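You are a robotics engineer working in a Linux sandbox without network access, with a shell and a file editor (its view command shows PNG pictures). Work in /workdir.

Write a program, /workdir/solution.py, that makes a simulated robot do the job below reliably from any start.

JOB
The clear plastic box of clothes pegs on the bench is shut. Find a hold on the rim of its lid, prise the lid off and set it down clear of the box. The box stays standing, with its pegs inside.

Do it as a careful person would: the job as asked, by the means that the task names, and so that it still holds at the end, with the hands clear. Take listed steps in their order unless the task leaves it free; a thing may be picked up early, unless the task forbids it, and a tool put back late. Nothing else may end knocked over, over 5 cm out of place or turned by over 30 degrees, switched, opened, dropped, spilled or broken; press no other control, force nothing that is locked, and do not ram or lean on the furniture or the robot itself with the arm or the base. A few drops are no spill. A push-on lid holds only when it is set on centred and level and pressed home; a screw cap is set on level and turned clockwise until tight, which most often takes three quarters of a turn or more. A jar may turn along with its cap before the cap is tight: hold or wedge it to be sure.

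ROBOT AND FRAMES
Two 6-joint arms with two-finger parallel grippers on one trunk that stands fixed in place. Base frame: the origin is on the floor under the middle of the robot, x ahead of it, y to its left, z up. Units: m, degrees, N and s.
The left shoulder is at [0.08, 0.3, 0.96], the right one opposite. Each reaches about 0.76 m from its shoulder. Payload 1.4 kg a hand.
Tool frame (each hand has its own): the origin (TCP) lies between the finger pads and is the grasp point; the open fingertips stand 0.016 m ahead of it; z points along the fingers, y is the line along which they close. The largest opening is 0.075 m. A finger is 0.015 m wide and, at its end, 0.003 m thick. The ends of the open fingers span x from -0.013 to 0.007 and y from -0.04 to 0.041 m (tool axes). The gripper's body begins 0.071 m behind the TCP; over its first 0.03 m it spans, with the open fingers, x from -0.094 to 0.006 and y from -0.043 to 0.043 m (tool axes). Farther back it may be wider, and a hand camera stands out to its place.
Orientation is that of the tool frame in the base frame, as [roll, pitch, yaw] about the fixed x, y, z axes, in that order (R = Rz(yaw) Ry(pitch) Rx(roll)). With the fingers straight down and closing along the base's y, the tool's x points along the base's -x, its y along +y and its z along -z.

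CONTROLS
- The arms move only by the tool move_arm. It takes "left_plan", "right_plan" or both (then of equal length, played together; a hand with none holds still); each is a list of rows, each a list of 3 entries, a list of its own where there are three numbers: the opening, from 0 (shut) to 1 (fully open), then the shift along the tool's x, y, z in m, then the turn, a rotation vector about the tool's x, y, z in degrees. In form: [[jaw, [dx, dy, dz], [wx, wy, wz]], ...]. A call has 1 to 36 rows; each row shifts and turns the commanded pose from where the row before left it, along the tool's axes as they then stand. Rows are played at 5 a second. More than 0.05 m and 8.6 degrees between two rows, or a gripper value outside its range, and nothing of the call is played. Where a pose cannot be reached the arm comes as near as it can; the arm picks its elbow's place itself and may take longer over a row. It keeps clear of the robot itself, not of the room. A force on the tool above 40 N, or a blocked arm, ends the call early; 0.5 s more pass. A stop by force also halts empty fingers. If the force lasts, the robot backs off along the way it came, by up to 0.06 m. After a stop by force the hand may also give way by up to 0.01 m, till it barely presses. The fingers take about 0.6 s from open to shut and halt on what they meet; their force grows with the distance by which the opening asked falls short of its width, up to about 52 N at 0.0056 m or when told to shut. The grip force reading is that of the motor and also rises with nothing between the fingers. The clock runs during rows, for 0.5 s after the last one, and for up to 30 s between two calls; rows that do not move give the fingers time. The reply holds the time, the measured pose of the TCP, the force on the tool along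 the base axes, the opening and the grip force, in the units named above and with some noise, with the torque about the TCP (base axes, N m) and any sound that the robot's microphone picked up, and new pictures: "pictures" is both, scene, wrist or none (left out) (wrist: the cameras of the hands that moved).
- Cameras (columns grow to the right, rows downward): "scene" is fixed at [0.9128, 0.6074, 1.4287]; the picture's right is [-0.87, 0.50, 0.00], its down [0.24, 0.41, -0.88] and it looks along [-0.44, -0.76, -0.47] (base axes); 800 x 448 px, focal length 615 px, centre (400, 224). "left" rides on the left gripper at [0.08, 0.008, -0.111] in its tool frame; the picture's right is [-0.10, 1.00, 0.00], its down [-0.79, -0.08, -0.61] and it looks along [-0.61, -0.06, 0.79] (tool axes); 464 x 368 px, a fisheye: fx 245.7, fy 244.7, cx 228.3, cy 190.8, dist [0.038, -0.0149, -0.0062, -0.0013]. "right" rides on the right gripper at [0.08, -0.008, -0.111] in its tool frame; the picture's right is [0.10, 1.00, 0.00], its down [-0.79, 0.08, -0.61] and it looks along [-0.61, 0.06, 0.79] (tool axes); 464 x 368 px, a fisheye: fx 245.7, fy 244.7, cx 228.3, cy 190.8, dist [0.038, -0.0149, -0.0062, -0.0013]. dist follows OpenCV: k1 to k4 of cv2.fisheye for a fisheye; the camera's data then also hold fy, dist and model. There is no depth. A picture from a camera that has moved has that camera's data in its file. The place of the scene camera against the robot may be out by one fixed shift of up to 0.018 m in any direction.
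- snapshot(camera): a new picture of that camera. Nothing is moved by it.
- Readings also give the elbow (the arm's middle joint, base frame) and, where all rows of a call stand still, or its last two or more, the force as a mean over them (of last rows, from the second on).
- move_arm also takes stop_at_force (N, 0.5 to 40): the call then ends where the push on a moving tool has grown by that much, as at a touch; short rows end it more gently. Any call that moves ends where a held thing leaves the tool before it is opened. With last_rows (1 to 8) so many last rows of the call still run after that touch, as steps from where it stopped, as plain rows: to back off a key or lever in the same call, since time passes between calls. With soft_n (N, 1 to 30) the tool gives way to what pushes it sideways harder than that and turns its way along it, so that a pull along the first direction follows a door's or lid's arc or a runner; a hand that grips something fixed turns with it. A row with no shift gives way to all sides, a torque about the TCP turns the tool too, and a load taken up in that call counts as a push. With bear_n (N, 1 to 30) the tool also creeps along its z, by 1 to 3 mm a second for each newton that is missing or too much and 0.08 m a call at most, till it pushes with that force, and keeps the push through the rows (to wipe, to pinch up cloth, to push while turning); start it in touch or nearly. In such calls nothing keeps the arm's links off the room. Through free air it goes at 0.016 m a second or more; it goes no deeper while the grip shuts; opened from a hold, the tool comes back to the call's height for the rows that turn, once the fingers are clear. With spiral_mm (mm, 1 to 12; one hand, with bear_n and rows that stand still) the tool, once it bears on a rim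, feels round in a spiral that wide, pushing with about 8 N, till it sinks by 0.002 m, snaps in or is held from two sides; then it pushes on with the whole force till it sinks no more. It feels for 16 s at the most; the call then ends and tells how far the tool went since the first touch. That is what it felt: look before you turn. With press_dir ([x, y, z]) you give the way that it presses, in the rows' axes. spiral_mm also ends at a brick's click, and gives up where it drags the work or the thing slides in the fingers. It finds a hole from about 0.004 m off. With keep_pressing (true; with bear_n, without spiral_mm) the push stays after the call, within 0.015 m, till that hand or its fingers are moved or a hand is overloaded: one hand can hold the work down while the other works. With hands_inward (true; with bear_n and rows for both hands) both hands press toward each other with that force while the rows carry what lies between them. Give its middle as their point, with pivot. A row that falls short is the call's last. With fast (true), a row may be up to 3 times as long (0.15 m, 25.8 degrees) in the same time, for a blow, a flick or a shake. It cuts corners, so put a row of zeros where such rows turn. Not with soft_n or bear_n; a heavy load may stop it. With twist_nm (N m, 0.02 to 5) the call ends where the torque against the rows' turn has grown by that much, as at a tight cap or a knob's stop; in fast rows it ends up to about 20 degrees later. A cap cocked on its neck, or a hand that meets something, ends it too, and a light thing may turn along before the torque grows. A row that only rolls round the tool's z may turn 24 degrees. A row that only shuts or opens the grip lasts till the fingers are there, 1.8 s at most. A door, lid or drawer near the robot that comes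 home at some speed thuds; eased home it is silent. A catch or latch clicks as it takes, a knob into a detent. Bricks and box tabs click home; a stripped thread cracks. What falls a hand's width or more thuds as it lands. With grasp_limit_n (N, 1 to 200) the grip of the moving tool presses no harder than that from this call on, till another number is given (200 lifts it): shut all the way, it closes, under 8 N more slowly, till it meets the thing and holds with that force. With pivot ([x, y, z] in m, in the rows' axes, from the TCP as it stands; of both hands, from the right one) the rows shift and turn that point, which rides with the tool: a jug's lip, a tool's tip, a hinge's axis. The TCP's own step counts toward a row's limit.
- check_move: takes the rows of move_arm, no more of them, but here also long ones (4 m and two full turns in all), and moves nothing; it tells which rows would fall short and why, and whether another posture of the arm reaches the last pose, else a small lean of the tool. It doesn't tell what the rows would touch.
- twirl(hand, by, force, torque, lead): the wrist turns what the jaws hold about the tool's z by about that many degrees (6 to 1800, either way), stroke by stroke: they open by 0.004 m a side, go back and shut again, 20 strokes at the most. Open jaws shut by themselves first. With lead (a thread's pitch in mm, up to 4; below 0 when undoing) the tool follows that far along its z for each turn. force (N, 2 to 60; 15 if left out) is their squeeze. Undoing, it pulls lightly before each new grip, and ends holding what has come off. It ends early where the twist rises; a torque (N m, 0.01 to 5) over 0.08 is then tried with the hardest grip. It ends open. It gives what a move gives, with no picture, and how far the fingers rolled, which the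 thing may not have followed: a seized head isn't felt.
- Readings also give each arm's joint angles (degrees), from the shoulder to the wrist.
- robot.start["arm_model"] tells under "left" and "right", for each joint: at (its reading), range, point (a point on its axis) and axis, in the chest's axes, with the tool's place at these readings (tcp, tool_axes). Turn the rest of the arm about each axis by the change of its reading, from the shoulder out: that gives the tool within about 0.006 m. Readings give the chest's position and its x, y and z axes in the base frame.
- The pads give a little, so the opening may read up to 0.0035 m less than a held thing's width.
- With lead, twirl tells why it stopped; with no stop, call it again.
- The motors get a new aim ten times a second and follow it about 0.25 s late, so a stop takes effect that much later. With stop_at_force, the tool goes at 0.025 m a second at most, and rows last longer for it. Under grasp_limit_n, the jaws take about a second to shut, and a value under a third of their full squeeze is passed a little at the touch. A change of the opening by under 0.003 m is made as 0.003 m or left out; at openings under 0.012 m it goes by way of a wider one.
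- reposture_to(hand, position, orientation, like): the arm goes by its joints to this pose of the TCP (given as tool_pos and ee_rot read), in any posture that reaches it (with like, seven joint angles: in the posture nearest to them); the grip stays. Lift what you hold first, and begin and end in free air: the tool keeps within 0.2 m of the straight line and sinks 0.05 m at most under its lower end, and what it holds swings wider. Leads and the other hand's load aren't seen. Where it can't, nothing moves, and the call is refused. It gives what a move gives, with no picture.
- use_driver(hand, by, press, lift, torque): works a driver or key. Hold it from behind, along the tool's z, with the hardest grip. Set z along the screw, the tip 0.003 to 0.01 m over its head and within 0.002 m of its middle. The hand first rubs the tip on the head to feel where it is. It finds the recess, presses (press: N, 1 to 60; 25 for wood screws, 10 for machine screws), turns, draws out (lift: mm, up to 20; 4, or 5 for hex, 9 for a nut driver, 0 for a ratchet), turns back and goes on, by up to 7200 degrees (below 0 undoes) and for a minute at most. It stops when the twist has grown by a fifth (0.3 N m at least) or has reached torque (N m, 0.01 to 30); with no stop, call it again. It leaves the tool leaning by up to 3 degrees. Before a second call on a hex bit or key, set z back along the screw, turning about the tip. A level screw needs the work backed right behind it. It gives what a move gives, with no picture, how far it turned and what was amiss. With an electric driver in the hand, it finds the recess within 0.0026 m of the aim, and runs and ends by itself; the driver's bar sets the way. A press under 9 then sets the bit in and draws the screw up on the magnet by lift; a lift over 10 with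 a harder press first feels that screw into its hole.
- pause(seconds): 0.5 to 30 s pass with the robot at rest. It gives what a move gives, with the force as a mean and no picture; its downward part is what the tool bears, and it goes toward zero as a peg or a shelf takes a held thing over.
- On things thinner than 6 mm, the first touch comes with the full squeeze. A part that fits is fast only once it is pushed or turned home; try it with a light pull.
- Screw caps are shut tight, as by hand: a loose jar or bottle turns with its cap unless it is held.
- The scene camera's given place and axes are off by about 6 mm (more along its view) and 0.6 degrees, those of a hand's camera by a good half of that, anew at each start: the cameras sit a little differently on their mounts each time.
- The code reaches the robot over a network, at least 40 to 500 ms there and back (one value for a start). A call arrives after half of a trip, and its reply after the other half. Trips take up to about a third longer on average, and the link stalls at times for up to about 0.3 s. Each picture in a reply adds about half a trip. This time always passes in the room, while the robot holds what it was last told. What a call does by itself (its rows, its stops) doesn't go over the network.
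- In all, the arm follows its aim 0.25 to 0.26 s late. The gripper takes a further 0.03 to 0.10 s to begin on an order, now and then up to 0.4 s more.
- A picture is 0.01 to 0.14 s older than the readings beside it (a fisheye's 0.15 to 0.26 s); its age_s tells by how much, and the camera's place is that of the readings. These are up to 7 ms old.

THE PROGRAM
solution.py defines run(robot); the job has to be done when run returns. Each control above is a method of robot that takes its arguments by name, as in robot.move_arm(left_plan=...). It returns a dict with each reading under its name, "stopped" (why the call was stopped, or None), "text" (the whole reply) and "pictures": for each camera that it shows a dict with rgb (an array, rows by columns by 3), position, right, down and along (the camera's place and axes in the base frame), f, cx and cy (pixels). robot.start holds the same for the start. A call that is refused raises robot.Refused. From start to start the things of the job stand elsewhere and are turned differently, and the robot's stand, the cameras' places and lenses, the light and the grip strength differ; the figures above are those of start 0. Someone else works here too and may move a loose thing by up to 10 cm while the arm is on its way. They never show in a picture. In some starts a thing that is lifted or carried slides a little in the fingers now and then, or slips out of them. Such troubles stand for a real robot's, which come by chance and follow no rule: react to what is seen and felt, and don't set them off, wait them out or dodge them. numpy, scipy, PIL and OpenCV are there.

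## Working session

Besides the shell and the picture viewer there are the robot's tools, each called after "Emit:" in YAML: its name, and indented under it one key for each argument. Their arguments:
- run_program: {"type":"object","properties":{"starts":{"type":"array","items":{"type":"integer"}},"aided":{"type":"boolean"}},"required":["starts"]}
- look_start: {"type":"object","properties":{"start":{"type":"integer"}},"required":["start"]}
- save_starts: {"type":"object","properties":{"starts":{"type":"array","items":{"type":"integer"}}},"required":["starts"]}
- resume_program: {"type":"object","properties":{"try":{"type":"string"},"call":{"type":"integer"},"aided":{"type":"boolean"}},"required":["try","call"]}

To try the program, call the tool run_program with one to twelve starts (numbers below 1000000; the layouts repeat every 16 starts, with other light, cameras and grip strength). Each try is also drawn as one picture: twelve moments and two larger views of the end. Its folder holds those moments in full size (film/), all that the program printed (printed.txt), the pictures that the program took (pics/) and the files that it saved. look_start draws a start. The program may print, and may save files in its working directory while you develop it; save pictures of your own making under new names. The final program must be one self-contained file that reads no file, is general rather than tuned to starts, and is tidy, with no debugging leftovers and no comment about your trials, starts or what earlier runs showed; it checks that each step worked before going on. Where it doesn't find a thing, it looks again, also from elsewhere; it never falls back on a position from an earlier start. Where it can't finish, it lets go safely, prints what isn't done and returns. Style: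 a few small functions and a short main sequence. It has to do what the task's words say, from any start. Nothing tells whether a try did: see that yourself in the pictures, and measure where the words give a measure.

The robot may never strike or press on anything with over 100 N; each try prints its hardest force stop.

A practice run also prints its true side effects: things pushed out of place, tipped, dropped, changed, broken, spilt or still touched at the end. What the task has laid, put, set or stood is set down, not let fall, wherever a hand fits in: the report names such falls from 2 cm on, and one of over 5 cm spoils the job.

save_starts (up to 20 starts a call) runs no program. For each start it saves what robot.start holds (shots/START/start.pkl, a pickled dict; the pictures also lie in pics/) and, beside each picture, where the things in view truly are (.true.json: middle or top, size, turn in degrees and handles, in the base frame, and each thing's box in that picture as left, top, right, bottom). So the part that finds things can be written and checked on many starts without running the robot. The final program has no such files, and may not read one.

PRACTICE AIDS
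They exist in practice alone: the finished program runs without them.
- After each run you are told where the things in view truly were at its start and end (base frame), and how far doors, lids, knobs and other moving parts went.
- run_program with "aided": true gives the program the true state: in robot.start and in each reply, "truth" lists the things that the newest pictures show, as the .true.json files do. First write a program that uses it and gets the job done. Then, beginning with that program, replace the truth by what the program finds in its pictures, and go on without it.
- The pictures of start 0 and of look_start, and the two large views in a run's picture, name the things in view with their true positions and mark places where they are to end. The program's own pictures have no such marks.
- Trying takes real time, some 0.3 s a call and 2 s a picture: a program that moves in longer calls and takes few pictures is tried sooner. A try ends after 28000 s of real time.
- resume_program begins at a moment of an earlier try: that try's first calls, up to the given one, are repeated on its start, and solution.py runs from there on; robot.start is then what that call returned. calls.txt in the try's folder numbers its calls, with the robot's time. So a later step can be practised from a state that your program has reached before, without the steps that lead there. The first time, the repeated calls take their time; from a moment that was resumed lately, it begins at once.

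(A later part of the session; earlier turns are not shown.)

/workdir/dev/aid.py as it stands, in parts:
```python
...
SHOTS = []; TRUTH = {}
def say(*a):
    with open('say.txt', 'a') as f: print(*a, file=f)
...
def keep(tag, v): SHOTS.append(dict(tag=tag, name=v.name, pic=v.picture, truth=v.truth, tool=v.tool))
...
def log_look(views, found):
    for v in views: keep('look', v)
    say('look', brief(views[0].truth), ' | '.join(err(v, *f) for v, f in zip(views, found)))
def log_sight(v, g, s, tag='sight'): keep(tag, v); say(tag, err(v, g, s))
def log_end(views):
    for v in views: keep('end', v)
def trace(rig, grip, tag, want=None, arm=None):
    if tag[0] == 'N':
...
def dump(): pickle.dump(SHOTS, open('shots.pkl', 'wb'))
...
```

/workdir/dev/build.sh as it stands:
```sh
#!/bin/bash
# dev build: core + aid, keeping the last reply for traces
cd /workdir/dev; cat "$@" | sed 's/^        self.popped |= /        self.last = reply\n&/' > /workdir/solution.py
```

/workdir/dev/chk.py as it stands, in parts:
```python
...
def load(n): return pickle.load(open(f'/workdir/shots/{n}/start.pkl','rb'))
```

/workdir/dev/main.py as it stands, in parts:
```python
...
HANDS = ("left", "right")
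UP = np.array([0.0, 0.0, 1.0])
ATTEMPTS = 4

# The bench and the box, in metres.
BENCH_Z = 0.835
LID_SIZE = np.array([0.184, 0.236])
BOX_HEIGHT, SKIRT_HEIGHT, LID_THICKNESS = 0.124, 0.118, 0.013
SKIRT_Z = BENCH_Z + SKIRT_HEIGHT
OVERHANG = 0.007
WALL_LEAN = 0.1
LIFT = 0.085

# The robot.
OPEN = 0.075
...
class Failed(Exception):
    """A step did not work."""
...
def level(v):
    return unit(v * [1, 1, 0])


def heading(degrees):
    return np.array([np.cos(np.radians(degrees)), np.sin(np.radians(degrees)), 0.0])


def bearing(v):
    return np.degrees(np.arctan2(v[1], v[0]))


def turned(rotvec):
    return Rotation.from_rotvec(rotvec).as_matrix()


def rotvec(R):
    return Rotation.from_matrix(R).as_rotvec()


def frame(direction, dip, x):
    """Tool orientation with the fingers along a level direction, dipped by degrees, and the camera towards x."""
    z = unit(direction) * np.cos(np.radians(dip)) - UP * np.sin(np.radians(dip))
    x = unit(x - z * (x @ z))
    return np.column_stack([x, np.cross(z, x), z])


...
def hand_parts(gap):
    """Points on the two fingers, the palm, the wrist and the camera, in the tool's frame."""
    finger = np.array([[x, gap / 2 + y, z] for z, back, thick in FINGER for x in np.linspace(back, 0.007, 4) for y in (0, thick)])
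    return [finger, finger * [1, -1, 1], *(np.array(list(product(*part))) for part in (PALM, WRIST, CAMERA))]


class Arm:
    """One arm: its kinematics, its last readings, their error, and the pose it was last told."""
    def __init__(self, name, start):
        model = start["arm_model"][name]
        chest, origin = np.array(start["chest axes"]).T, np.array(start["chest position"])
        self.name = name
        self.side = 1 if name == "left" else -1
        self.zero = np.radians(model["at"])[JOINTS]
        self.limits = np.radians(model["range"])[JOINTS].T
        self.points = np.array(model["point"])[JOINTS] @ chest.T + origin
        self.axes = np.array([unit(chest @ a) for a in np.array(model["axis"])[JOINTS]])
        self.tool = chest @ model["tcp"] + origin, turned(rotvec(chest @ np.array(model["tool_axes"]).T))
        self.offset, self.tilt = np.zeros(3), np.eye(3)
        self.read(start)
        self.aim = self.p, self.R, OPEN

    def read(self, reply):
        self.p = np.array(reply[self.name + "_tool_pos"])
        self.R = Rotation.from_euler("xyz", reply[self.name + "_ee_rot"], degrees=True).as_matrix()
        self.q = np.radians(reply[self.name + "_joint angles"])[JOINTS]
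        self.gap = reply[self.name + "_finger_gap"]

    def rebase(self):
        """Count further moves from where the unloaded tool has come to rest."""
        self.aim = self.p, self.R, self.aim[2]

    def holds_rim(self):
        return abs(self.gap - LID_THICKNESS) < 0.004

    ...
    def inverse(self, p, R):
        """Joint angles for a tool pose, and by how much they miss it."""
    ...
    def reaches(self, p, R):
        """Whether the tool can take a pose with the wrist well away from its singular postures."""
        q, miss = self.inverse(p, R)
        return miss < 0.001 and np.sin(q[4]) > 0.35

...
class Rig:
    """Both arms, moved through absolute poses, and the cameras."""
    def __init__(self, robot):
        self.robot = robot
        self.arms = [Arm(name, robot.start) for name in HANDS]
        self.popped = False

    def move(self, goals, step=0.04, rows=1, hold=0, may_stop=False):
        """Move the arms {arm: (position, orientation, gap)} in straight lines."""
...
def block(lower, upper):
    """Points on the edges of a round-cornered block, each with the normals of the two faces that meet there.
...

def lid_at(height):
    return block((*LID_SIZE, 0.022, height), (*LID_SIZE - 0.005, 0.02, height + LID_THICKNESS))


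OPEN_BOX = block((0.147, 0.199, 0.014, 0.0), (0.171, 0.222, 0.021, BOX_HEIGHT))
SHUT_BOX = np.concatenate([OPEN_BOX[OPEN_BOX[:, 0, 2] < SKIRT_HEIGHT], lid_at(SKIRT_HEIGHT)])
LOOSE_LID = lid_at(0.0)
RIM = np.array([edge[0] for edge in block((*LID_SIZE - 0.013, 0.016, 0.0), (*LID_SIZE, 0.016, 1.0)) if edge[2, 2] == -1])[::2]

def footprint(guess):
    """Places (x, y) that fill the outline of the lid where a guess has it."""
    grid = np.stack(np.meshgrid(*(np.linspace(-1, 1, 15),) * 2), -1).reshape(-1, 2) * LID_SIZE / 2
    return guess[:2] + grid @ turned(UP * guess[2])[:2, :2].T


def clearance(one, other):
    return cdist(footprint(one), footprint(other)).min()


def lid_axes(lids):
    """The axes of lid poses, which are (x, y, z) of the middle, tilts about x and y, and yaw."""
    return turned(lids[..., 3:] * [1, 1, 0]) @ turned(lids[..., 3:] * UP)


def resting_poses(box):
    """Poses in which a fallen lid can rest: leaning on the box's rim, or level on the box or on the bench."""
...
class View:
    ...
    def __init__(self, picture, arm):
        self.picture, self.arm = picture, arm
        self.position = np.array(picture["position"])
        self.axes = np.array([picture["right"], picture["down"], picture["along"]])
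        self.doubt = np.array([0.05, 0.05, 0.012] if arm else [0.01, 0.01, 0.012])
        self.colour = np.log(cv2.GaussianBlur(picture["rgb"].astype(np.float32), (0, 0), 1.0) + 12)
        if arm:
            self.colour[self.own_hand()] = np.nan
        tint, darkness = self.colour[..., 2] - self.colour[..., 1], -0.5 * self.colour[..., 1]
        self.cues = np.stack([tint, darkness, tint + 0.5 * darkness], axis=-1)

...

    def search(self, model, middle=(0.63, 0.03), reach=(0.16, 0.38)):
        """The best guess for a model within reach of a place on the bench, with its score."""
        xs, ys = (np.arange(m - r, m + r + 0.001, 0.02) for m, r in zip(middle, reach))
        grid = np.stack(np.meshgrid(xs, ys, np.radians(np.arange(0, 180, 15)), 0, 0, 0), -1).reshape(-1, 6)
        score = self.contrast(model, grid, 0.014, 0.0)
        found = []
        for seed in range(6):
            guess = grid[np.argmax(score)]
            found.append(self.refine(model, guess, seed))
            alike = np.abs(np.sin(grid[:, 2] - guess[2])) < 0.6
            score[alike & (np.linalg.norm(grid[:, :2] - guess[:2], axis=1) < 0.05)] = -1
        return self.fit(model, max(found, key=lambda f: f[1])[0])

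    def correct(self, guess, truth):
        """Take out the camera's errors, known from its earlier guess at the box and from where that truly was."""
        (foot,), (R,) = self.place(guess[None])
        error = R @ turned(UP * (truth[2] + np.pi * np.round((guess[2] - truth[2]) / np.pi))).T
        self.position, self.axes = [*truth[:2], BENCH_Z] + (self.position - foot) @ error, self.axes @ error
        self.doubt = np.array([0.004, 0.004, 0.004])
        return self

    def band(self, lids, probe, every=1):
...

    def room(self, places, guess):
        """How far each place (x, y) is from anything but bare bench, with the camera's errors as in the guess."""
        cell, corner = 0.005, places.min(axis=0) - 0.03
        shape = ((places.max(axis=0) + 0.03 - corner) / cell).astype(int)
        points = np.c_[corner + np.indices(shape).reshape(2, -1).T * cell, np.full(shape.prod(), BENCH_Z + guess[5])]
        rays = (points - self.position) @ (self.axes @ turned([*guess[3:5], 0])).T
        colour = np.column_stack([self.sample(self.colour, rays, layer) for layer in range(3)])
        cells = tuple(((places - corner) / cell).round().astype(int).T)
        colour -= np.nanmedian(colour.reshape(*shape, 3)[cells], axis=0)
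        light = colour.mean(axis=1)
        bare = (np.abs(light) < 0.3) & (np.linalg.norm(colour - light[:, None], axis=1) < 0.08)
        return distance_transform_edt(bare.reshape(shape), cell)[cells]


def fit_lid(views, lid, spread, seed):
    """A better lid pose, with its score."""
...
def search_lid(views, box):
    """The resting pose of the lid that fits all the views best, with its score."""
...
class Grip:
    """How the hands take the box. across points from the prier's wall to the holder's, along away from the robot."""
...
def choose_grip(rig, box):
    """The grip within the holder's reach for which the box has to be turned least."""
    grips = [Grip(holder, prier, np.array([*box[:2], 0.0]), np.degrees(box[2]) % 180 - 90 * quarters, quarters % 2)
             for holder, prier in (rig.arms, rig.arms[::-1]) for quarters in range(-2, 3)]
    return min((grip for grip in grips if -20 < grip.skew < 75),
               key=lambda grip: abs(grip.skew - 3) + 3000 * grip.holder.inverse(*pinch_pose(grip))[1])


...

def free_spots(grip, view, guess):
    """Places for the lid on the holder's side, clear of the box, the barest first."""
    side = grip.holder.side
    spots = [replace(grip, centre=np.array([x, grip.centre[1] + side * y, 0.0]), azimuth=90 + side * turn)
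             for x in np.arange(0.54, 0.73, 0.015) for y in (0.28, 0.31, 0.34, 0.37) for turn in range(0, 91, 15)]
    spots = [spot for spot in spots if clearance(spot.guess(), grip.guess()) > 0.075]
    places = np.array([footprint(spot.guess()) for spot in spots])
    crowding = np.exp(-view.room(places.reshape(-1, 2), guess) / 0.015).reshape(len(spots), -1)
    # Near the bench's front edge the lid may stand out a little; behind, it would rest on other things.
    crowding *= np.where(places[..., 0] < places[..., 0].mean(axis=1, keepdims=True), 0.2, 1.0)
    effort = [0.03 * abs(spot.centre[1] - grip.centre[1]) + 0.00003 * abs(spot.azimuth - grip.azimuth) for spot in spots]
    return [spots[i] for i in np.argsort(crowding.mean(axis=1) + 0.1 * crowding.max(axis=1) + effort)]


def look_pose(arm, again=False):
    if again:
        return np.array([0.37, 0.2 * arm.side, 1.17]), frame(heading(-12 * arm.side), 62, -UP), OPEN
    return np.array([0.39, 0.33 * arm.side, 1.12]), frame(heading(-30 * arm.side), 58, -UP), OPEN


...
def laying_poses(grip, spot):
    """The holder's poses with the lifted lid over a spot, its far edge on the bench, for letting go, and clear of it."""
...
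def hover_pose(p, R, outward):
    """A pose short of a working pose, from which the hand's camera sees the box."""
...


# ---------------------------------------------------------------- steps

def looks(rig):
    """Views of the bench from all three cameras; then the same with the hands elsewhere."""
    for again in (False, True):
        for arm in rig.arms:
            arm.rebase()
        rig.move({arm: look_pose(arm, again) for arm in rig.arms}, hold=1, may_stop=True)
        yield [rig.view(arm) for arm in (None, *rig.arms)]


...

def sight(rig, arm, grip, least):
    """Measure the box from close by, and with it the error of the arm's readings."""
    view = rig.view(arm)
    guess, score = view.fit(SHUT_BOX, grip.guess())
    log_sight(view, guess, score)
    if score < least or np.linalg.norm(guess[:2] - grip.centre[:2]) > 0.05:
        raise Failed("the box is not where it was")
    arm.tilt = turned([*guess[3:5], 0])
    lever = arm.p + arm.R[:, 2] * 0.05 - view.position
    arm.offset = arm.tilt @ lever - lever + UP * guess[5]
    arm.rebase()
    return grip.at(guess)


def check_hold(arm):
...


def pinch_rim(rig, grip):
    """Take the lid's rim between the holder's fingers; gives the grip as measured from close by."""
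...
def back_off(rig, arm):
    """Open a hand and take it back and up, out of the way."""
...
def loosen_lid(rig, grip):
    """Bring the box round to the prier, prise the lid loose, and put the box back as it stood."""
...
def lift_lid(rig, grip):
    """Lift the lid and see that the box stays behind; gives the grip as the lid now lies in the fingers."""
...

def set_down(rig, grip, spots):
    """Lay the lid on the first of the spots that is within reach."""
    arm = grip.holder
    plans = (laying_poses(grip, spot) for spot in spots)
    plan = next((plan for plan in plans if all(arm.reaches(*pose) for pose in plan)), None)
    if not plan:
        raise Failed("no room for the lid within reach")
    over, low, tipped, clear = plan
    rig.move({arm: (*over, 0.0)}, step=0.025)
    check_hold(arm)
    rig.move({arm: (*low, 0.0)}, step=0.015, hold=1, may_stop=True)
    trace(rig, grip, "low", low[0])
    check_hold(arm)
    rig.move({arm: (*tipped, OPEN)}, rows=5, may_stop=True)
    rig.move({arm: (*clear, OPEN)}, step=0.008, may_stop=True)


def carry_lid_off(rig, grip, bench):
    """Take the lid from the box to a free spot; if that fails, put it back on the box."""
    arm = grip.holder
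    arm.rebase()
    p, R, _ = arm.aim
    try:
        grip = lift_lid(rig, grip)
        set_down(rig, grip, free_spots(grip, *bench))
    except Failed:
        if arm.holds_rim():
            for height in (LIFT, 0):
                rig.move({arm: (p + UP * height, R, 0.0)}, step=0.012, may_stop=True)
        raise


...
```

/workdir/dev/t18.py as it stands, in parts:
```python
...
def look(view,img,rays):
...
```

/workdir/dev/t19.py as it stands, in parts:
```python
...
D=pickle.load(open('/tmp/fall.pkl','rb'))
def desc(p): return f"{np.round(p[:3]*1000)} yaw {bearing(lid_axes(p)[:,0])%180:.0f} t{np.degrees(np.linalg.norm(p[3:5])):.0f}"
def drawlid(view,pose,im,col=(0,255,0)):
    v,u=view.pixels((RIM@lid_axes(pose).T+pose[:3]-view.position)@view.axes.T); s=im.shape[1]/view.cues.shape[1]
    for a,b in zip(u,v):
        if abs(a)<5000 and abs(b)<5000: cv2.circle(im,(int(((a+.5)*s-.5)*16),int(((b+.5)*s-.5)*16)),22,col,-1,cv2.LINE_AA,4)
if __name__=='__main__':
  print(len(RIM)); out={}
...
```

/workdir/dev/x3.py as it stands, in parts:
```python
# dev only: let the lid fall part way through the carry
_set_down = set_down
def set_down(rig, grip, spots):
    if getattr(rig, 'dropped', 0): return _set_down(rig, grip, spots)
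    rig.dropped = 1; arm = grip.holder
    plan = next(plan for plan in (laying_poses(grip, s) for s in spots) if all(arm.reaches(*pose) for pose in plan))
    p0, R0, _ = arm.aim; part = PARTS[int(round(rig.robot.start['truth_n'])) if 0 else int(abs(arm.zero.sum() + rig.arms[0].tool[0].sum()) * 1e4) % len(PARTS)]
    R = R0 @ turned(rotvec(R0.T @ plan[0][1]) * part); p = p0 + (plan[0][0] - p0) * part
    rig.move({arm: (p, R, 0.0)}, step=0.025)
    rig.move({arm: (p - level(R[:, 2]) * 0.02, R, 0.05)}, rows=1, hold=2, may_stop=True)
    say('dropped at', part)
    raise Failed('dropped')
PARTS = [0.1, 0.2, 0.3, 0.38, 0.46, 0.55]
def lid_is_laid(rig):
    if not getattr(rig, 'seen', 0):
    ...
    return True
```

```bash
cd /workdir; python3 - <<'E'
s=open('dev/main.py').read()
def rep(a,b,cnt=1):
    global s
    assert s.count(a)==cnt,(a,s.count(a))
    s=s.replace(a,b)
def between(a,b,new):
    global s
    i=s.index(a); j=s.index(b,i) if b else len(s); s=s[:i]+new+s[j:]
rep("LOOSE_LID = lid_at(0.0)\n","")
between('def lid_at(height):','OPEN_BOX =','')
rep("SHUT_BOX = np.concatenate([OPEN_BOX[OPEN_BOX[:, 0, 2] < SKIRT_HEIGHT], lid_at(SKIRT_HEIGHT)])",
"""SHUT_BOX = np.concatenate([OPEN_BOX[OPEN_BOX[:, 0, 2] < SKIRT_HEIGHT],
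                           block((*LID_SIZE, 0.022, SKIRT_HEIGHT), (*LID_SIZE - 0.005, 0.02, SKIRT_HEIGHT + LID_THICKNESS))])""")
rep("        self.popped = False\n","        self.popped = False\n        self.camera_errors = {}\n")
between('    def search(self, model','        grid = np.stack','''    def search(self, model):
        """The best guess for a model on the part of the bench that the arms reach, with its score."""
        xs, ys = np.arange(0.47, 0.8, 0.02), np.arange(-0.35, 0.42, 0.02)
''')
between('    def room(self','        colour = np.column_stack','''    def room(self, places):
        """How far each place (x, y) is from anything but bare bench."""
        cell, corner = 0.005, places.min(axis=0) - 0.03
        shape = ((places.max(axis=0) + 0.03 - corner) / cell).astype(int)
        points = np.c_[corner + np.indices(shape).reshape(2, -1).T * cell, np.full(shape.prod(), BENCH_Z)]
        rays = (points - self.position) @ self.axes.T
''')
rep("""        self.doubt = np.array([0.004, 0.004, 0.004])
        return self
""","""        self.doubt, self.correct_already = np.array([0.004, 0.004, 0.004]), True
        return self
""")
rep("self.correct_already","self.trusted")
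rep("        self.picture, self.arm = picture, arm\n","        self.picture, self.arm, self.trusted = picture, arm, False\n")
between('def free_spots(','    places = np.array','''def free_spots(grip, box, view):
    """Places for the held lid on the holder's side, clear of the box, the barest first."""
    side = grip.holder.side
    spots = [replace(grip, centre=np.array([x, box[1] + side * y, 0.0]), azimuth=90 + side * turn)
             for x in np.arange(0.54, 0.73, 0.015) for y in (0.28, 0.31, 0.34, 0.37) for turn in range(0, 91, 15)]
    spots = [spot for spot in spots if clearance(spot.guess(), box) > 0.075]
''')
rep("view.room(places.reshape(-1, 2), guess)","view.room(places.reshape(-1, 2))")
rep("effort = [0.03 * abs(spot.centre[1] - grip.centre[1]) + 0.00003 * abs(spot.azimuth - grip.azimuth) for spot in spots]",
    "effort = [0.03 * abs(spot.centre[1] - box[1]) + 0.001 * np.linalg.norm(spot.across - grip.across) for spot in spots]")
rep('''# ---------------------------------------------------------------- steps
''','''def rim_holds():
    """Ways to pinch a loose lid, in its own frame: the side taken, in quarter turns, and the tool's pose."""
    for quarters, hand, slant, shift in product(range(4), (1, -1), (0, 30, -25), (0, 0.05, -0.05)):
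        out, along = heading(90 * quarters), hand * heading(90 * quarters + 90)
        R = frame(along * np.tan(np.radians(slant)) - out, 0, along)
        yield quarters, (out * (LID_SIZE[quarters % 2] / 2 - BITE) + along * shift - R @ [-0.003, 0, 0.016], R)


def at_lid(lid, pose):
    return lid[:3] + lid_axes(lid) @ pose[0], lid_axes(lid) @ pose[1]


def retake_poses(lid, hold):
    """The poses for looking at a fallen lid, for coming up to it, for pinching it, and with it lifted and level."""
    p, R = hold
    lifted = np.array([*lid[:2], SKIRT_Z + LIFT, 0, 0, lid[5]])
    return (*(at_lid(lid, pose) for pose in (hover_pose(p, R, -R[:, 2]), (p - R[:, 2] * 0.045, R), hold)), at_lid(lifted, hold))


def hand_room(p, R, box):
    """How far the half open hand is from the box and from the bench."""
    points = p + np.vstack(hand_parts(0.05)) @ R.T - [*box[:2], BENCH_Z]
    from_box = np.abs(points @ turned(UP * box[2])) - [*LID_SIZE / 2 - OVERHANG, BOX_HEIGHT]
    return min(from_box.max(axis=1).min(), points[:, 2].min())


def choose_hold(rig, lid, box):
    """The hold on a fallen lid that leaves the hand most room, with the grip that it gives."""
    options = []
    for arm, (quarters, hold) in product(rig.arms, rim_holds()):
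        poses = retake_poses(lid, hold)
        room = min(hand_room(*poses[0], box) - 0.015, hand_room(*poses[2], box), 0.03)
        grip = Grip(arm, None, lid[:3] * [1, 1, 0], np.degrees(lid[5]) + 90 * quarters + 90 * (1 - arm.side), quarters % 2)
        if room > -0.015:
            options.append((room - 0.03 * np.linalg.norm(poses[0][0] - arm.p), grip, hold, poses))
    for _, grip, hold, poses in sorted(options, key=lambda option: -option[0]):
        if all(grip.holder.reaches(*pose) for pose in poses):
            return grip, hold
    raise Failed("no hold on the fallen lid is within reach")


# ---------------------------------------------------------------- steps
''')
rep("LIFT = 0.085\n","LIFT = 0.085\nBITE = 0.018\n")
between('def looks(rig):','def sight(','''def look(rig, again):
    """Views of the bench from all three cameras."""
    for arm in rig.arms:
        arm.rebase()
    rig.move({arm: look_pose(arm, again) for arm in rig.arms}, hold=1, may_stop=True)
    return {arm: rig.view(arm) for arm in (None, *rig.arms)}


def surveys(rig, model):
    """Each look, from one place and then another, in which two cameras agree on the box: the box, and the views."""
    for again in (False, True):
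        views, errors = look(rig, again), rig.camera_errors.setdefault(again, {})
        for arm, error in errors.items():
            views[arm].correct(*error)
        found = {arm: view.search(model) for arm, view in views.items()}
        log_look(list(views.values()), list(found.values()))
        for box, best in sorted(found.values(), key=lambda f: -f[1]):
            agreed = {arm: (guess, score) for arm, (guess, score) in found.items()
                      if np.linalg.norm(guess[:2] - box[:2]) < 0.05 and abs(np.sin(guess[2] - box[2])) < 0.2}
            if best > 0.6 and len(agreed) > 1:
                for arm, (guess, score) in agreed.items():
                    if score > 0.6 and arm not in errors:
                        errors[arm] = guess, box
                        views[arm].correct(guess, box)
                yield box, views
                break


def find_box(rig):
    rig.camera_errors.clear()
    for box, views in surveys(rig, SHUT_BOX):
        return box, views
    raise Failed("the shut box is not to be seen")


def find_lid(rig):
    """Where the loose lid and the open box are."""
    for box, views in surveys(rig, OPEN_BOX):
        lid, score = search_lid([view for view in views.values() if view.trusted], box)
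        log_lid(lid, score, box)
        if score > 0.38:
            return lid, box
    raise Failed("the lid and the open box are not to be seen")


''')
between('def carry_lid_off(',None,'''def retake_lid(rig, lid, box):
    """Pinch the rim of a fallen lid, lift it and hold it level; gives the grip."""
    grip, hold = choose_hold(rig, lid, box)
    arm = grip.holder
    p, R = retake_poses(lid, hold)[0]
    rig.move({arm: (p + UP * 0.07, R, OPEN)})
    rig.move({arm: (p, R, OPEN)}, step=0.02, hold=2)
    view = rig.view(arm)
    seen, score = max((fit_lid([view], lid, 0.015, seed) for seed in range(4)), key=lambda f: f[1])
    log_near(view, lid, seen, score, hold)
    if score < 0.45 or np.linalg.norm(seen[:3] - lid[:3]) > 0.06:
        raise Failed("the lid is not where it was")
    arm.offset = UP * (seen[2] - lid[2])
    _, short, pinch, lifted = retake_poses(seen, hold)
    for pose in (short, pinch):
        arm.rebase()
        rig.move({arm: (*pose, 0.05)}, step=0.012, hold=1)
    rig.move({arm: (*pinch, 0.0)}, rows=4)
    trace(rig, grip, "retaken", pinch[0])
    check_hold(arm)
    rig.move({arm: (lifted[0] + arm.offset, lifted[1], 0.0)}, step=0.012)
    trace(rig, grip, "raised", lifted[0] + arm.offset)
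    check_hold(arm)
    return replace(grip, centre=seen[:3] * [1, 1, 0], azimuth=grip.azimuth + np.degrees(seen[5] - lid[5]))


def lies_clear(lid, box):
    return lid[2] < BENCH_Z + 0.03 and clearance(lid[[0, 1, 5]], box) > 0.02


def run(robot):
    rig = Rig(robot)
    for attempt in range(ATTEMPTS):
        try:
            if not rig.popped:
                box, views = find_box(rig)
                grip = pinch_rim(rig, choose_grip(rig, box))
                loosen_lid(rig, grip)
                grip = lift_lid(rig, grip)
                set_down(rig, grip, free_spots(grip, grip.guess(), views[grip.holder]))
            lid, box = find_lid(rig)
            if lies_clear(lid, box):
                print("Done: the lid lies on the bench, clear of the box.")
                break
            grip = retake_lid(rig, lid, box)
            set_down(rig, grip, free_spots(grip, box, views[grip.holder]))
        except (Failed, robot.Refused) as why:
            print(f"Letting go: {why}.")
            say("FAILED", why)
            for arm in rig.arms:
                back_off(rig, arm)
    else:
        print("Not done:", "the lid is not seen lying clear of the box." if rig.popped else "the lid is still on the box.")
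    dump()
''')
open('dev/main.py','w').write(s)
E
cat > dev/t25.py <<'E'
from t19 import *
ST=pickle.load(open('/workdir/shots/15/start.pkl','rb'))
TR=pickle.load(open('/tmp/truelids.pkl','rb'))
rig=types.SimpleNamespace(arms=[Arm(h,ST) for h in HANDS])
def home():
    for a in rig.arms: a.p,a.R,_=look_pose(a); a.q=a.inverse(a.p,a.R)[0]
class FV:
    def __init__(s,edge): s.edge=edge
    def room(s,P): return np.clip(np.minimum(np.minimum(P[:,0]-s.edge,s.edge+.27-P[:,0]),P[:,1]+.53),0,1)
def test(lid,box):
    home(); t=time.time()
    try: grip,hold=choose_hold(rig,lid,box)
    except Failed: return None
    P=retake_poses(lid,hold); a=grip.holder; z=P[2][1][:,2]; q=[np.degrees(a.inverse(*p)[0]).round().astype(int) for p in P]
    a.q=a.inverse(*P[3])[0]; a.aim=(*P[3],0); spots=free_spots(grip,box,FV(np.clip(box[0]-.12,.47,.54)))
    k=next((i for i,sp in enumerate(spots) if all(a.reaches(*p) for p in laying_poses(grip,sp))),-1)
    lay=laying_poses(grip,spots[k]); lr=hand_room(*lay[3],box*[1,1,1,0,0,0]) if 0 else min((np.abs((p+np.vstack(hand_parts(.075))@R.T-[*box[:2],BENCH_Z])@turned(UP*box[2]))-[.085,.111,.124]).max(axis=1).min() for p,R in lay)
    return dict(arm=a.name[0],head=round(bearing(z)),dip=round(-np.degrees(np.arcsin(z[2]))),room=round(1000*hand_room(*P[2],box)),hov=round(1000*hand_room(*P[0],box)),q=q[2].tolist(),spot=k,layhead=round(bearing(lay[0][1][:,2])),layroom=round(1000*lr),t=round(time.time()-t,1))
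if __name__=='__main__':
  for f,d in D.items(): print(f[9:],desc(TR[f]),test(TR[f],d['g1']))
  rng=np.random.default_rng(0)
  for i in range(24):
    box=np.array([rng.uniform(.56,.66),rng.uniform(-.11,.19),rng.uniform(-.6,.6)+rng.integers(2)*np.pi/2,0,0,0]); P=resting_poses(box)
    d=P[:,:2]-box[:2]; ok=(P[:,2]>.86)&(np.abs(d[:,0])<.07)&(P[:,0]>.52)&((P[:,3]!=0)==(i%3>0))&(np.abs(np.sin(P[:,5]-box[2]))<.6)
    if not ok.any(): continue
    lid=P[rng.choice(np.nonzero(ok)[0])]; print(np.round(box[:2]*1000),round(np.degrees(box[2])),desc(lid),test(lid,box))
E
python3 dev/t25.py
```

```text
start0 [541. 112. 839.] yaw 138 t2 None
start13 [572. -22. 917.] yaw 3 t41 {'arm': 'l', 'head': -21, 'dip': 17, 'room': 24, 'hov': 81, 'q': [39, 26, 125, -43, 107, 58], 'spot': 78, 'layhead': -30, 'layroom': 199, 't': 0.5}
start15 [577.  -0. 964.] yaw 4 t3 {'arm': 'r', 'head': 64, 'dip': -1, 'room': 14, 'hov': 84, 'q': [8, 34, 131, -78, 34, -86], 'spot': 17, 'layhead': -30, 'layroom': 23, 't': 0.2}
start17 [766. -87. 916.] yaw 102 t30 {'arm': 'r', 'head': 20, 'dip': 25, 'room': 35, 'hov': 75, 'q': [5, 42, 89, -14, 76, 101], 'spot': 17, 'layhead': 0, 'layroom': 178, 't': 0.2}
start2 [609. 128. 964.] yaw 97 t5 {'arm': 'r', 'head': 67, 'dip': -3, 'room': 16, 'hov': 82, 'q': [23, 62, 74, -50, 46, -84], 'spot': 0, 'layhead': -30, 'layroom': 99, 't': 0.2}
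start22 [610.  46. 963.] yaw 119 t3 {'arm': 'l', 'head': -61, 'dip': -3, 'room': 33, 'hov': 112, 'q': [5, 44, 116, -74, 34, 96], 'spot': 0, 'layhead': 0, 'layroom': 143, 't': 0.1}
start4 [539.  32. 909.] yaw 104 t49 {'arm': 'r', 'head': 35, 'dip': 22, 'room': 15, 'hov': 67, 'q': [36, 15, 135, -39, 91, 45], 'spot': 1, 'layhead': 30, 'layroom': 176, 't': 0.1}
start9 [540. 373. 901.] yaw 24 t32 {'arm': 'r', 'head': 49, 'dip': 7, 'room': -4, 'hov': 30, 'q': [56, 74, 50, -27, 97, 60], 'spot': 0, 'layhead': 30, 'layroom': 184, 't': 0.3}
[624. -29.] -32 [564. -89. 962.] yaw 130 t0 {'arm': 'r', 'head': 40, 'dip': 0, 'room': 78, 'hov': 134, 'q': [-7, 31, 135, -76, 43, 90], 'spot': 1, 'layhead': 0, 'layroom': 238, 't': 0.1}
[641. 164.] 97 [613.  34. 922.] yaw 70 t46 {'arm': 'l', 'head': -32, 'dip': 33, 'room': 29, 'hov': 85, 'q': [28, 21, 115, -12, 87, 54], 'spot': 19, 'layhead': -30, 'layroom': 138, 't': 0.3}
[614. 171.] 112 [608. 348. 894.] yaw 112 t40 {'arm': 'l', 'head': 22, 'dip': 0, 'room': -8, 'hov': 45, 'q': [21, 32, 138, -80, 133, -50], 'spot': 17, 'layhead': 0, 'layroom': 132, 't': 0.3}
[ 646. -100.] 106 [ 601. -100.  962.] yaw 80 t0 {'arm': 'r', 'head': -10, 'dip': 0, 'room': 40, 'hov': 107, 'q': [43, 32, 133, -75, 143, -90], 'spot': 0, 'layhead': 15, 'layroom': 141, 't': 0.1}
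[646.  52.] -14 [613. 221. 920.] yaw 6 t46 {'arm': 'l', 'head': 28, 'dip': 21, 'room': 39, 'hov': 113, 'q': [28, 25, 114, -14, 141, -20], 'spot': 0, 'layhead': 30, 'layroom': 74, 't': 0.1}
[563. -73.] 102 [ 581. -158.  958.] yaw 161 t70 {'arm': 'r', 'head': -2, 'dip': 33, 'room': 42, 'hov': 102, 'q': [27, 13, 97, 16, 114, -7], 'spot': 0, 'layhead': 25, 'layroom': 137, 't': 0.1}
[622.   5.] 124 [682.  95. 962.] yaw 120 t0 {'arm': 'l', 'head': -60, 'dip': 0, 'room': 32, 'hov': 107, 'q': [-1, 50, 95, -55, 29, 90], 'spot': 0, 'layhead': 0, 'layroom': 166, 't': 0.1}
[629.  85.] 103 [580. -83. 935.] yaw 133 t58 {'arm': 'l', 'head': -64, 'dip': 25, 'room': -4, 'hov': 55, 'q': [20, 33, 83, 6, 51, 14], 'spot': 0, 'layhead': -30, 'layroom': 266, 't': 0.4}
[574. 106.] 2 [555. 229. 944.] yaw 7 t58 {'arm': 'l', 'head': 7, 'dip': 8, 'room': 15, 'hov': 76, 'q': [30, 1, 140, -40, 126, -26], 'spot': 0, 'layhead': 0, 'layroom': 91, 't': 0.3}
[609. 157.] 120 [594.  97. 962.] yaw 140 t0 {'arm': 'r', 'head': 50, 'dip': 0, 'room': 32, 'hov': 76, 'q': [26, 38, 121, -69, 66, -90], 'spot': 13, 'layhead': 0, 'layroom': 146, 't': 0.2}
[617. -13.] 96 [557. 175. 894.] yaw 116 t40 {'arm': 'r', 'head': 26, 'dip': 0, 'room': 6, 'hov': 56, 'q': [46, 39, 122, -71, 110, 50], 'spot': 19, 'layhead': 0, 'layroom': 122, 't': 0.3}
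[599. 157.] 71 [574. -57. 896.] yaw 104 t28 {'arm': 'l', 'head': -46, 'dip': 14, 'room': -2, 'hov': 35, 'q': [33, 33, 133, -62, 78, -118], 'spot': 0, 'layhead': 30, 'layroom': 41, 't': 0.3}
[568. 140.] 20 [538. 215. 962.] yaw 20 t0 {'arm': 'l', 'head': 20, 'dip': 0, 'room': 9, 'hov': 70, 'q': [35, 24, 150, -85, 145, -90], 'spot': 0, 'layhead': 0, 'layroom': 206, 't': 0.3}
[648. -92.] 79 [580.  28. 938.] yaw 122 t52 {'arm': 'l', 'head': -8, 'dip': 4, 'room': 54, 'hov': 100, 'q': [49, 23, 125, -52, 131, -35], 'spot': 24, 'layhead': -25, 'layroom': 132, 't': 0.3}
[605. 129.] 71 [671. 232. 920.] yaw 87 t52 {'arm': 'l', 'head': 9, 'dip': 30, 'room': -10, 'hov': 60, 'q': [19, 17, 106, 1, 114, -31], 'spot': 16, 'layhead': 30, 'layroom': 44, 't': 0.3}
[600. -50.] 62 [ 615. -110.  962.] yaw 60 t0 {'arm': 'r', 'head': 60, 'dip': 0, 'room': 33, 'hov': 108, 'q': [2, 31, 135, -76, 32, -90], 'spot': 0, 'layhead': 0, 'layroom': 155, 't': 0.1}
[590.  92.] 69 [650. -59. 967.] yaw 81 t70 None
[597. -78.] 99 [619.  62. 921.] yaw 69 t70 {'arm': 'l', 'head': -10, 'dip': 28, 'room': 47, 'hov': 112, 'q': [34, 13, 112, -5, 111, -11], 'spot': 19, 'layhead': -30, 'layroom': 294, 't': 0.2}
[604. 176.] 0 [589. 251. 962.] yaw 20 t0 {'arm': 'l', 'head': 20, 'dip': 0, 'room': 13, 'hov': 84, 'q': [24, 27, 144, -81, 134, -90], 'spot': 0, 'layhead': 0, 'layroom': 188, 't': 0.3}
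[622. 189.] 31 [614. 320. 954.] yaw 48 t58 {'arm': 'l', 'head': 34, 'dip': 4, 'room': 20, 'hov': 68, 'q': [21, 26, 105, -34, 144, -26], 'spot': -1, 'layhead': -115, 'layroom': 230, 't': 0.9}
[636.  39.] 2 [ 567. -128.  918.] yaw 10 t40 {'arm': 'r', 'head': -14, 'dip': 13, 'room': 51, 'hov': 120, 'q': [45, 23, 123, -32, 147, -32], 'spot': 0, 'layhead': -30, 'layroom': 39, 't': 0.1}
[601. 110.] 105 [661. 110. 962.] yaw 80 t0 {'arm': 'r', 'head': 55, 'dip': 0, 'room': 11, 'hov': 66, 'q': [15, 73, 47, -31, 50, 90], 'spot': 0, 'layhead': -25, 'layroom': 104, 't': 0.4}
[571. 109.] 119 [536. 233. 921.] yaw 99 t70 {'arm': 'l', 'head': 9, 'dip': 0, 'room': 28, 'hov': 50, 'q': [35, 5, 158, -73, 135, -20], 'spot': 16, 'layhead': 0, 'layroom': 135, 't': 0.2}
[561. 149.] 123 [616. 311. 913.] yaw 103 t58 {'arm': 'l', 'head': 13, 'dip': 0, 'room': 2, 'hov': 55, 'q': [19, 20, 144, -74, 122, -32], 'spot': 15, 'layhead': 0, 'layroom': 132, 't': 0.3}
```

```bash
cd /workdir && python3 - <<'E'
s=open('dev/main.py').read()
def rep(a,b,cnt=1):
    global s
    assert s.count(a)==cnt,(a,s.count(a))
    s=s.replace(a,b)
def between(a,b,new):
    global s
    i=s.index(a); j=s.index(b,i) if b else len(s); s=s[:i]+new+s[j:]
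rep("ATTEMPTS = 4\n","ROUNDS = 6\n")
rep("        self.offset, self.tilt = np.zeros(3), np.eye(3)\n","        self.offset, self.tilt, self.lifted_from = np.zeros(3), np.eye(3), None\n")
between('def hand_room(','def choose_hold','''def hand_room(p, R, box):
    """How far the half open hand is from the box, and from the bench."""
    points = p + np.vstack(hand_parts(0.05)) @ R.T
    from_box = np.abs((points - [*box[:2], BENCH_Z]) @ turned(UP * box[2])) - [*LID_SIZE / 2 - OVERHANG, BOX_HEIGHT]
    return from_box.max(axis=1).min(), np.maximum(points[:, 2] - BENCH_Z, BENCH_FRONT - points[:, 0]).min()


''')
rep("BENCH_Z = 0.835\n","BENCH_Z, BENCH_FRONT = 0.835, 0.45\n")
rep("room = min(hand_room(*poses[0], box) - 0.015, hand_room(*poses[2], box), 0.03)","room = min(min(hand_room(*poses[0], box)) - 0.015, *hand_room(*poses[2], box), 0.03)")
rep("room - 0.03 * np.linalg.norm","room - 0.06 * np.linalg.norm")
between('def set_down(','    over, low, tipped','''def set_down(rig, grip, box, view):
    """Lay the lid on the barest spot that is within reach."""
    arm = grip.holder
    plans = (laying_poses(grip, spot) for spot in free_spots(grip, box, view))
    plan = next((plan for plan in plans if all(hand_room(*pose, box)[0] > 0.06 and arm.reaches(*pose) for pose in plan)), None)
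    if not plan:
        raise Failed("no room for the lid within reach")
''')
rep('''    arm = grip.holder
    p, R, _ = arm.aim
    before = rig.view(arm)''','''    arm = grip.holder
    arm.rebase()
    p, R = arm.lifted_from = arm.aim[:2]
    before = rig.view(arm)''')
rep('''    rig.move({arm: (lifted[0] + arm.offset, lifted[1], 0.0)}, step=0.012)
''','''    arm.lifted_from = pinch
    rig.move({arm: (lifted[0] + arm.offset, lifted[1], 0.0)}, step=0.012)
''')
between('def run(robot):',None,'''def let_go(rig):
    """Put back what a hand has lifted, and take both hands out of the way."""
    for arm in rig.arms:
        if arm.lifted_from and arm.holds_rim():
            p, R = arm.lifted_from
            for height in (LIFT, 0):
                rig.move({arm: (p + UP * height, R, 0.0)}, step=0.012, may_stop=True)
        arm.lifted_from = None
        back_off(rig, arm)


def run(robot):
    rig = Rig(robot)
    for _ in range(ROUNDS):
        try:
            if not rig.popped:
                box, bench = find_box(rig)
                grip = pinch_rim(rig, choose_grip(rig, box))
                loosen_lid(rig, grip)
                grip = lift_lid(rig, grip)
            else:
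                lid, box = find_lid(rig)
                if lies_clear(lid, box):
                    print("Done: the lid lies on the bench, clear of the box.")
                    dump()
                    return
                grip = retake_lid(rig, lid, box)
            set_down(rig, grip, box, bench[grip.holder])
        except (Failed, robot.Refused) as why:
            print(f"Letting go: {why}.")
            say("FAILED", why)
            let_go(rig)
    print("Not done:", "the lid is not seen lying clear of the box." if rig.popped else "the lid is still on the box.")
    dump()
''')
rep('''    rig.move({arm: (*tipped, OPEN)}, rows=5, may_stop=True)
''','''    arm.lifted_from = None
    rig.move({arm: (*tipped, OPEN)}, rows=5, may_stop=True)
''')
open('dev/main.py','w').write(s)
a=open('dev/aid.py').read()
a=a.replace("def log_end(views):\n    for v in views: keep('end', v)\n","""def desc(p): return f"{np.round(p[:3]*1000)} yaw {bearing(lid_axes(p)[:,0])%180:.0f} t{np.degrees(np.linalg.norm(p[3:5])):.0f}"
def log_lid(lid, s, box): say('lid', desc(lid), f's{s:.2f} clear {clearance(lid[[0,1,5]], box):.3f}')
def log_near(v, lid, seen, s, hold):
    keep('near', v); SHOTS[-1].update(lid=lid, seen=seen); z = at_lid(seen, hold)[1][:, 2]
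    say('near', v.name, f's{s:.2f}', desc(seen), 'shift', np.round((seen - lid)[:3] * 1000), np.round(np.degrees((seen - lid)[3:])), f'head {bearing(z):.0f} dip {-np.degrees(np.arcsin(z[2])):.0f}')
""")
open('dev/aid.py','w').write(a)
open('dev/x3.py','w').write('''# dev only: let the lid fall part way through the carry
_set_down = set_down
def set_down(rig, grip, box, view):
    if getattr(rig, 'dropped', 0): return _set_down(rig, grip, box, view)
    rig.dropped = 1; arm = grip.holder
    plan = next(plan for plan in (laying_poses(grip, s) for s in free_spots(grip, box, view)) if all(arm.reaches(*pose) for pose in plan))
    p0, R0, _ = arm.aim; part = PARTS[int(abs(arm.zero.sum() + rig.arms[0].tool[0].sum()) * 1e4) % len(PARTS)]
    R = R0 @ turned(rotvec(R0.T @ plan[0][1]) * part); p = p0 + (plan[0][0] - p0) * part
    rig.move({arm: (p, R, 0.0)}, step=0.025)
    rig.move({arm: (p - level(R[:, 2]) * 0.02, R, 0.05)}, rows=1, hold=2, may_stop=True)
    say('dropped at', part)
    raise Failed('dropped')
PARTS = [0.1, 0.2, 0.3, 0.38, 0.46, 0.55]
''')
E
sed -i 's/hand_room(\*P\[2\],box)/min(hand_room(*P[2],box))/; s/hand_room(\*P\[0\],box)/min(hand_room(*P[0],box))/; s/if all(a.reaches(\*p) for p in laying/if all(hand_room(*p,box)[0]>.06 and a.reaches(*p) for p in laying/' dev/t25.py; python3 dev/t25.py | cut -c1-190 | sed "s/'//g" | head -16; dev/build.sh main.py aid.py x3.py; python3 -c "import ast;ast.parse(open('solution.py').read())"; python3 -m pyflakes solution.py 2>&1 | head
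```

```text
start0 [541. 112. 839.] yaw 138 t2 None
start13 [572. -22. 917.] yaw 3 t41 {arm: r, head: 3, dip: -2, room: 23, hov: 77, q: [50, 43, 123, -80, 137, -52], spot: 0, layhead: 0, layroom: 131, t: 0.1}
start15 [577.  -0. 964.] yaw 4 t3 {arm: r, head: 64, dip: -1, room: 14, hov: 84, q: [8, 34, 131, -78, 34, -86], spot: 22, layhead: 15, layroom: 216, t: 0.2}
start17 [766. -87. 916.] yaw 102 t30 {arm: r, head: 20, dip: 25, room: 35, hov: 75, q: [5, 42, 89, -14, 76, 101], spot: 17, layhead: 0, layroom: 178, t: 0.2}
start2 [609. 128. 964.] yaw 97 t5 {arm: r, head: 67, dip: -3, room: 16, hov: 82, q: [23, 62, 74, -50, 46, -84], spot: 0, layhead: -30, layroom: 99, t: 0.2}
start22 [610.  46. 963.] yaw 119 t3 {arm: l, head: -61, dip: -3, room: 33, hov: 112, q: [5, 44, 116, -74, 34, 96], spot: 0, layhead: 0, layroom: 143, t: 0.1}
start4 [539.  32. 909.] yaw 104 t49 {arm: r, head: 35, dip: 22, room: 15, hov: 67, q: [36, 15, 135, -39, 91, 45], spot: 1, layhead: 30, layroom: 176, t: 0.2}
start9 [540. 373. 901.] yaw 24 t32 {arm: l, head: 49, dip: 7, room: 1, hov: 53, q: [13, 37, 141, -73, 152, -46], spot: 0, layhead: 30, layroom: 182, t: 0.2}
[624. -29.] -32 [564. -89. 962.] yaw 130 t0 {arm: r, head: 40, dip: 0, room: 78, hov: 134, q: [-7, 31, 135, -76, 43, 90], spot: 1, layhead: 0, layroom: 238, t: 0.1}
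[641. 164.] 97 [613.  34. 922.] yaw 70 t46 {arm: r, head: 11, dip: -4, room: 32, hov: 71, q: [50, 45, 121, -80, 129, -47], spot: 16, layhead: 25, layroom: 162, t: 0.2}
[614. 171.] 112 [608. 348. 894.] yaw 112 t40 {arm: l, head: 22, dip: 0, room: -8, hov: 45, q: [21, 32, 138, -80, 133, -50], spot: 17, layhead: 0, layroom: 132, t: 0.3}
[ 646. -100.] 106 [ 601. -100.  962.] yaw 80 t0 {arm: r, head: -10, dip: 0, room: 40, hov: 107, q: [43, 32, 133, -75, 143, -90], spot: 0, layhead: 15, layroom: 141, t: 
[646.  52.] -14 [613. 221. 920.] yaw 6 t46 {arm: l, head: 6, dip: 0, room: 33, hov: 115, q: [29, 26, 134, -71, 125, -44], spot: 0, layhead: 0, layroom: 80, t: 0.1}
[563. -73.] 102 [ 581. -158.  958.] yaw 161 t70 {arm: r, head: -2, dip: 33, room: 42, hov: 102, q: [27, 13, 97, 16, 114, -7], spot: 0, layhead: 25, layroom: 137, t: 0.1
[622.   5.] 124 [682.  95. 962.] yaw 120 t0 {arm: l, head: -60, dip: 0, room: 32, hov: 107, q: [-1, 50, 95, -55, 29, 90], spot: 0, layhead: 0, layroom: 166, t: 0.1}
[629.  85.] 103 [580. -83. 935.] yaw 133 t58 {arm: l, head: -64, dip: 25, room: -4, hov: 55, q: [20, 33, 83, 6, 51, 14], spot: 0, layhead: -30, layroom: 266, t: 0.4}
python3.13: No module named pyflakes
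```

```bash
cd /workdir && python3 - <<'E'
s=open('dev/main.py').read()
s=s.replace("                grip = lift_lid(rig, grip)\n            else:","                grip = lift_lid(rig, grip)\n                box = grip.guess()\n            else:")
open('dev/main.py','w').write(s)
E
dev/build.sh main.py aid.py x3.py
```

```text
(no output)
```

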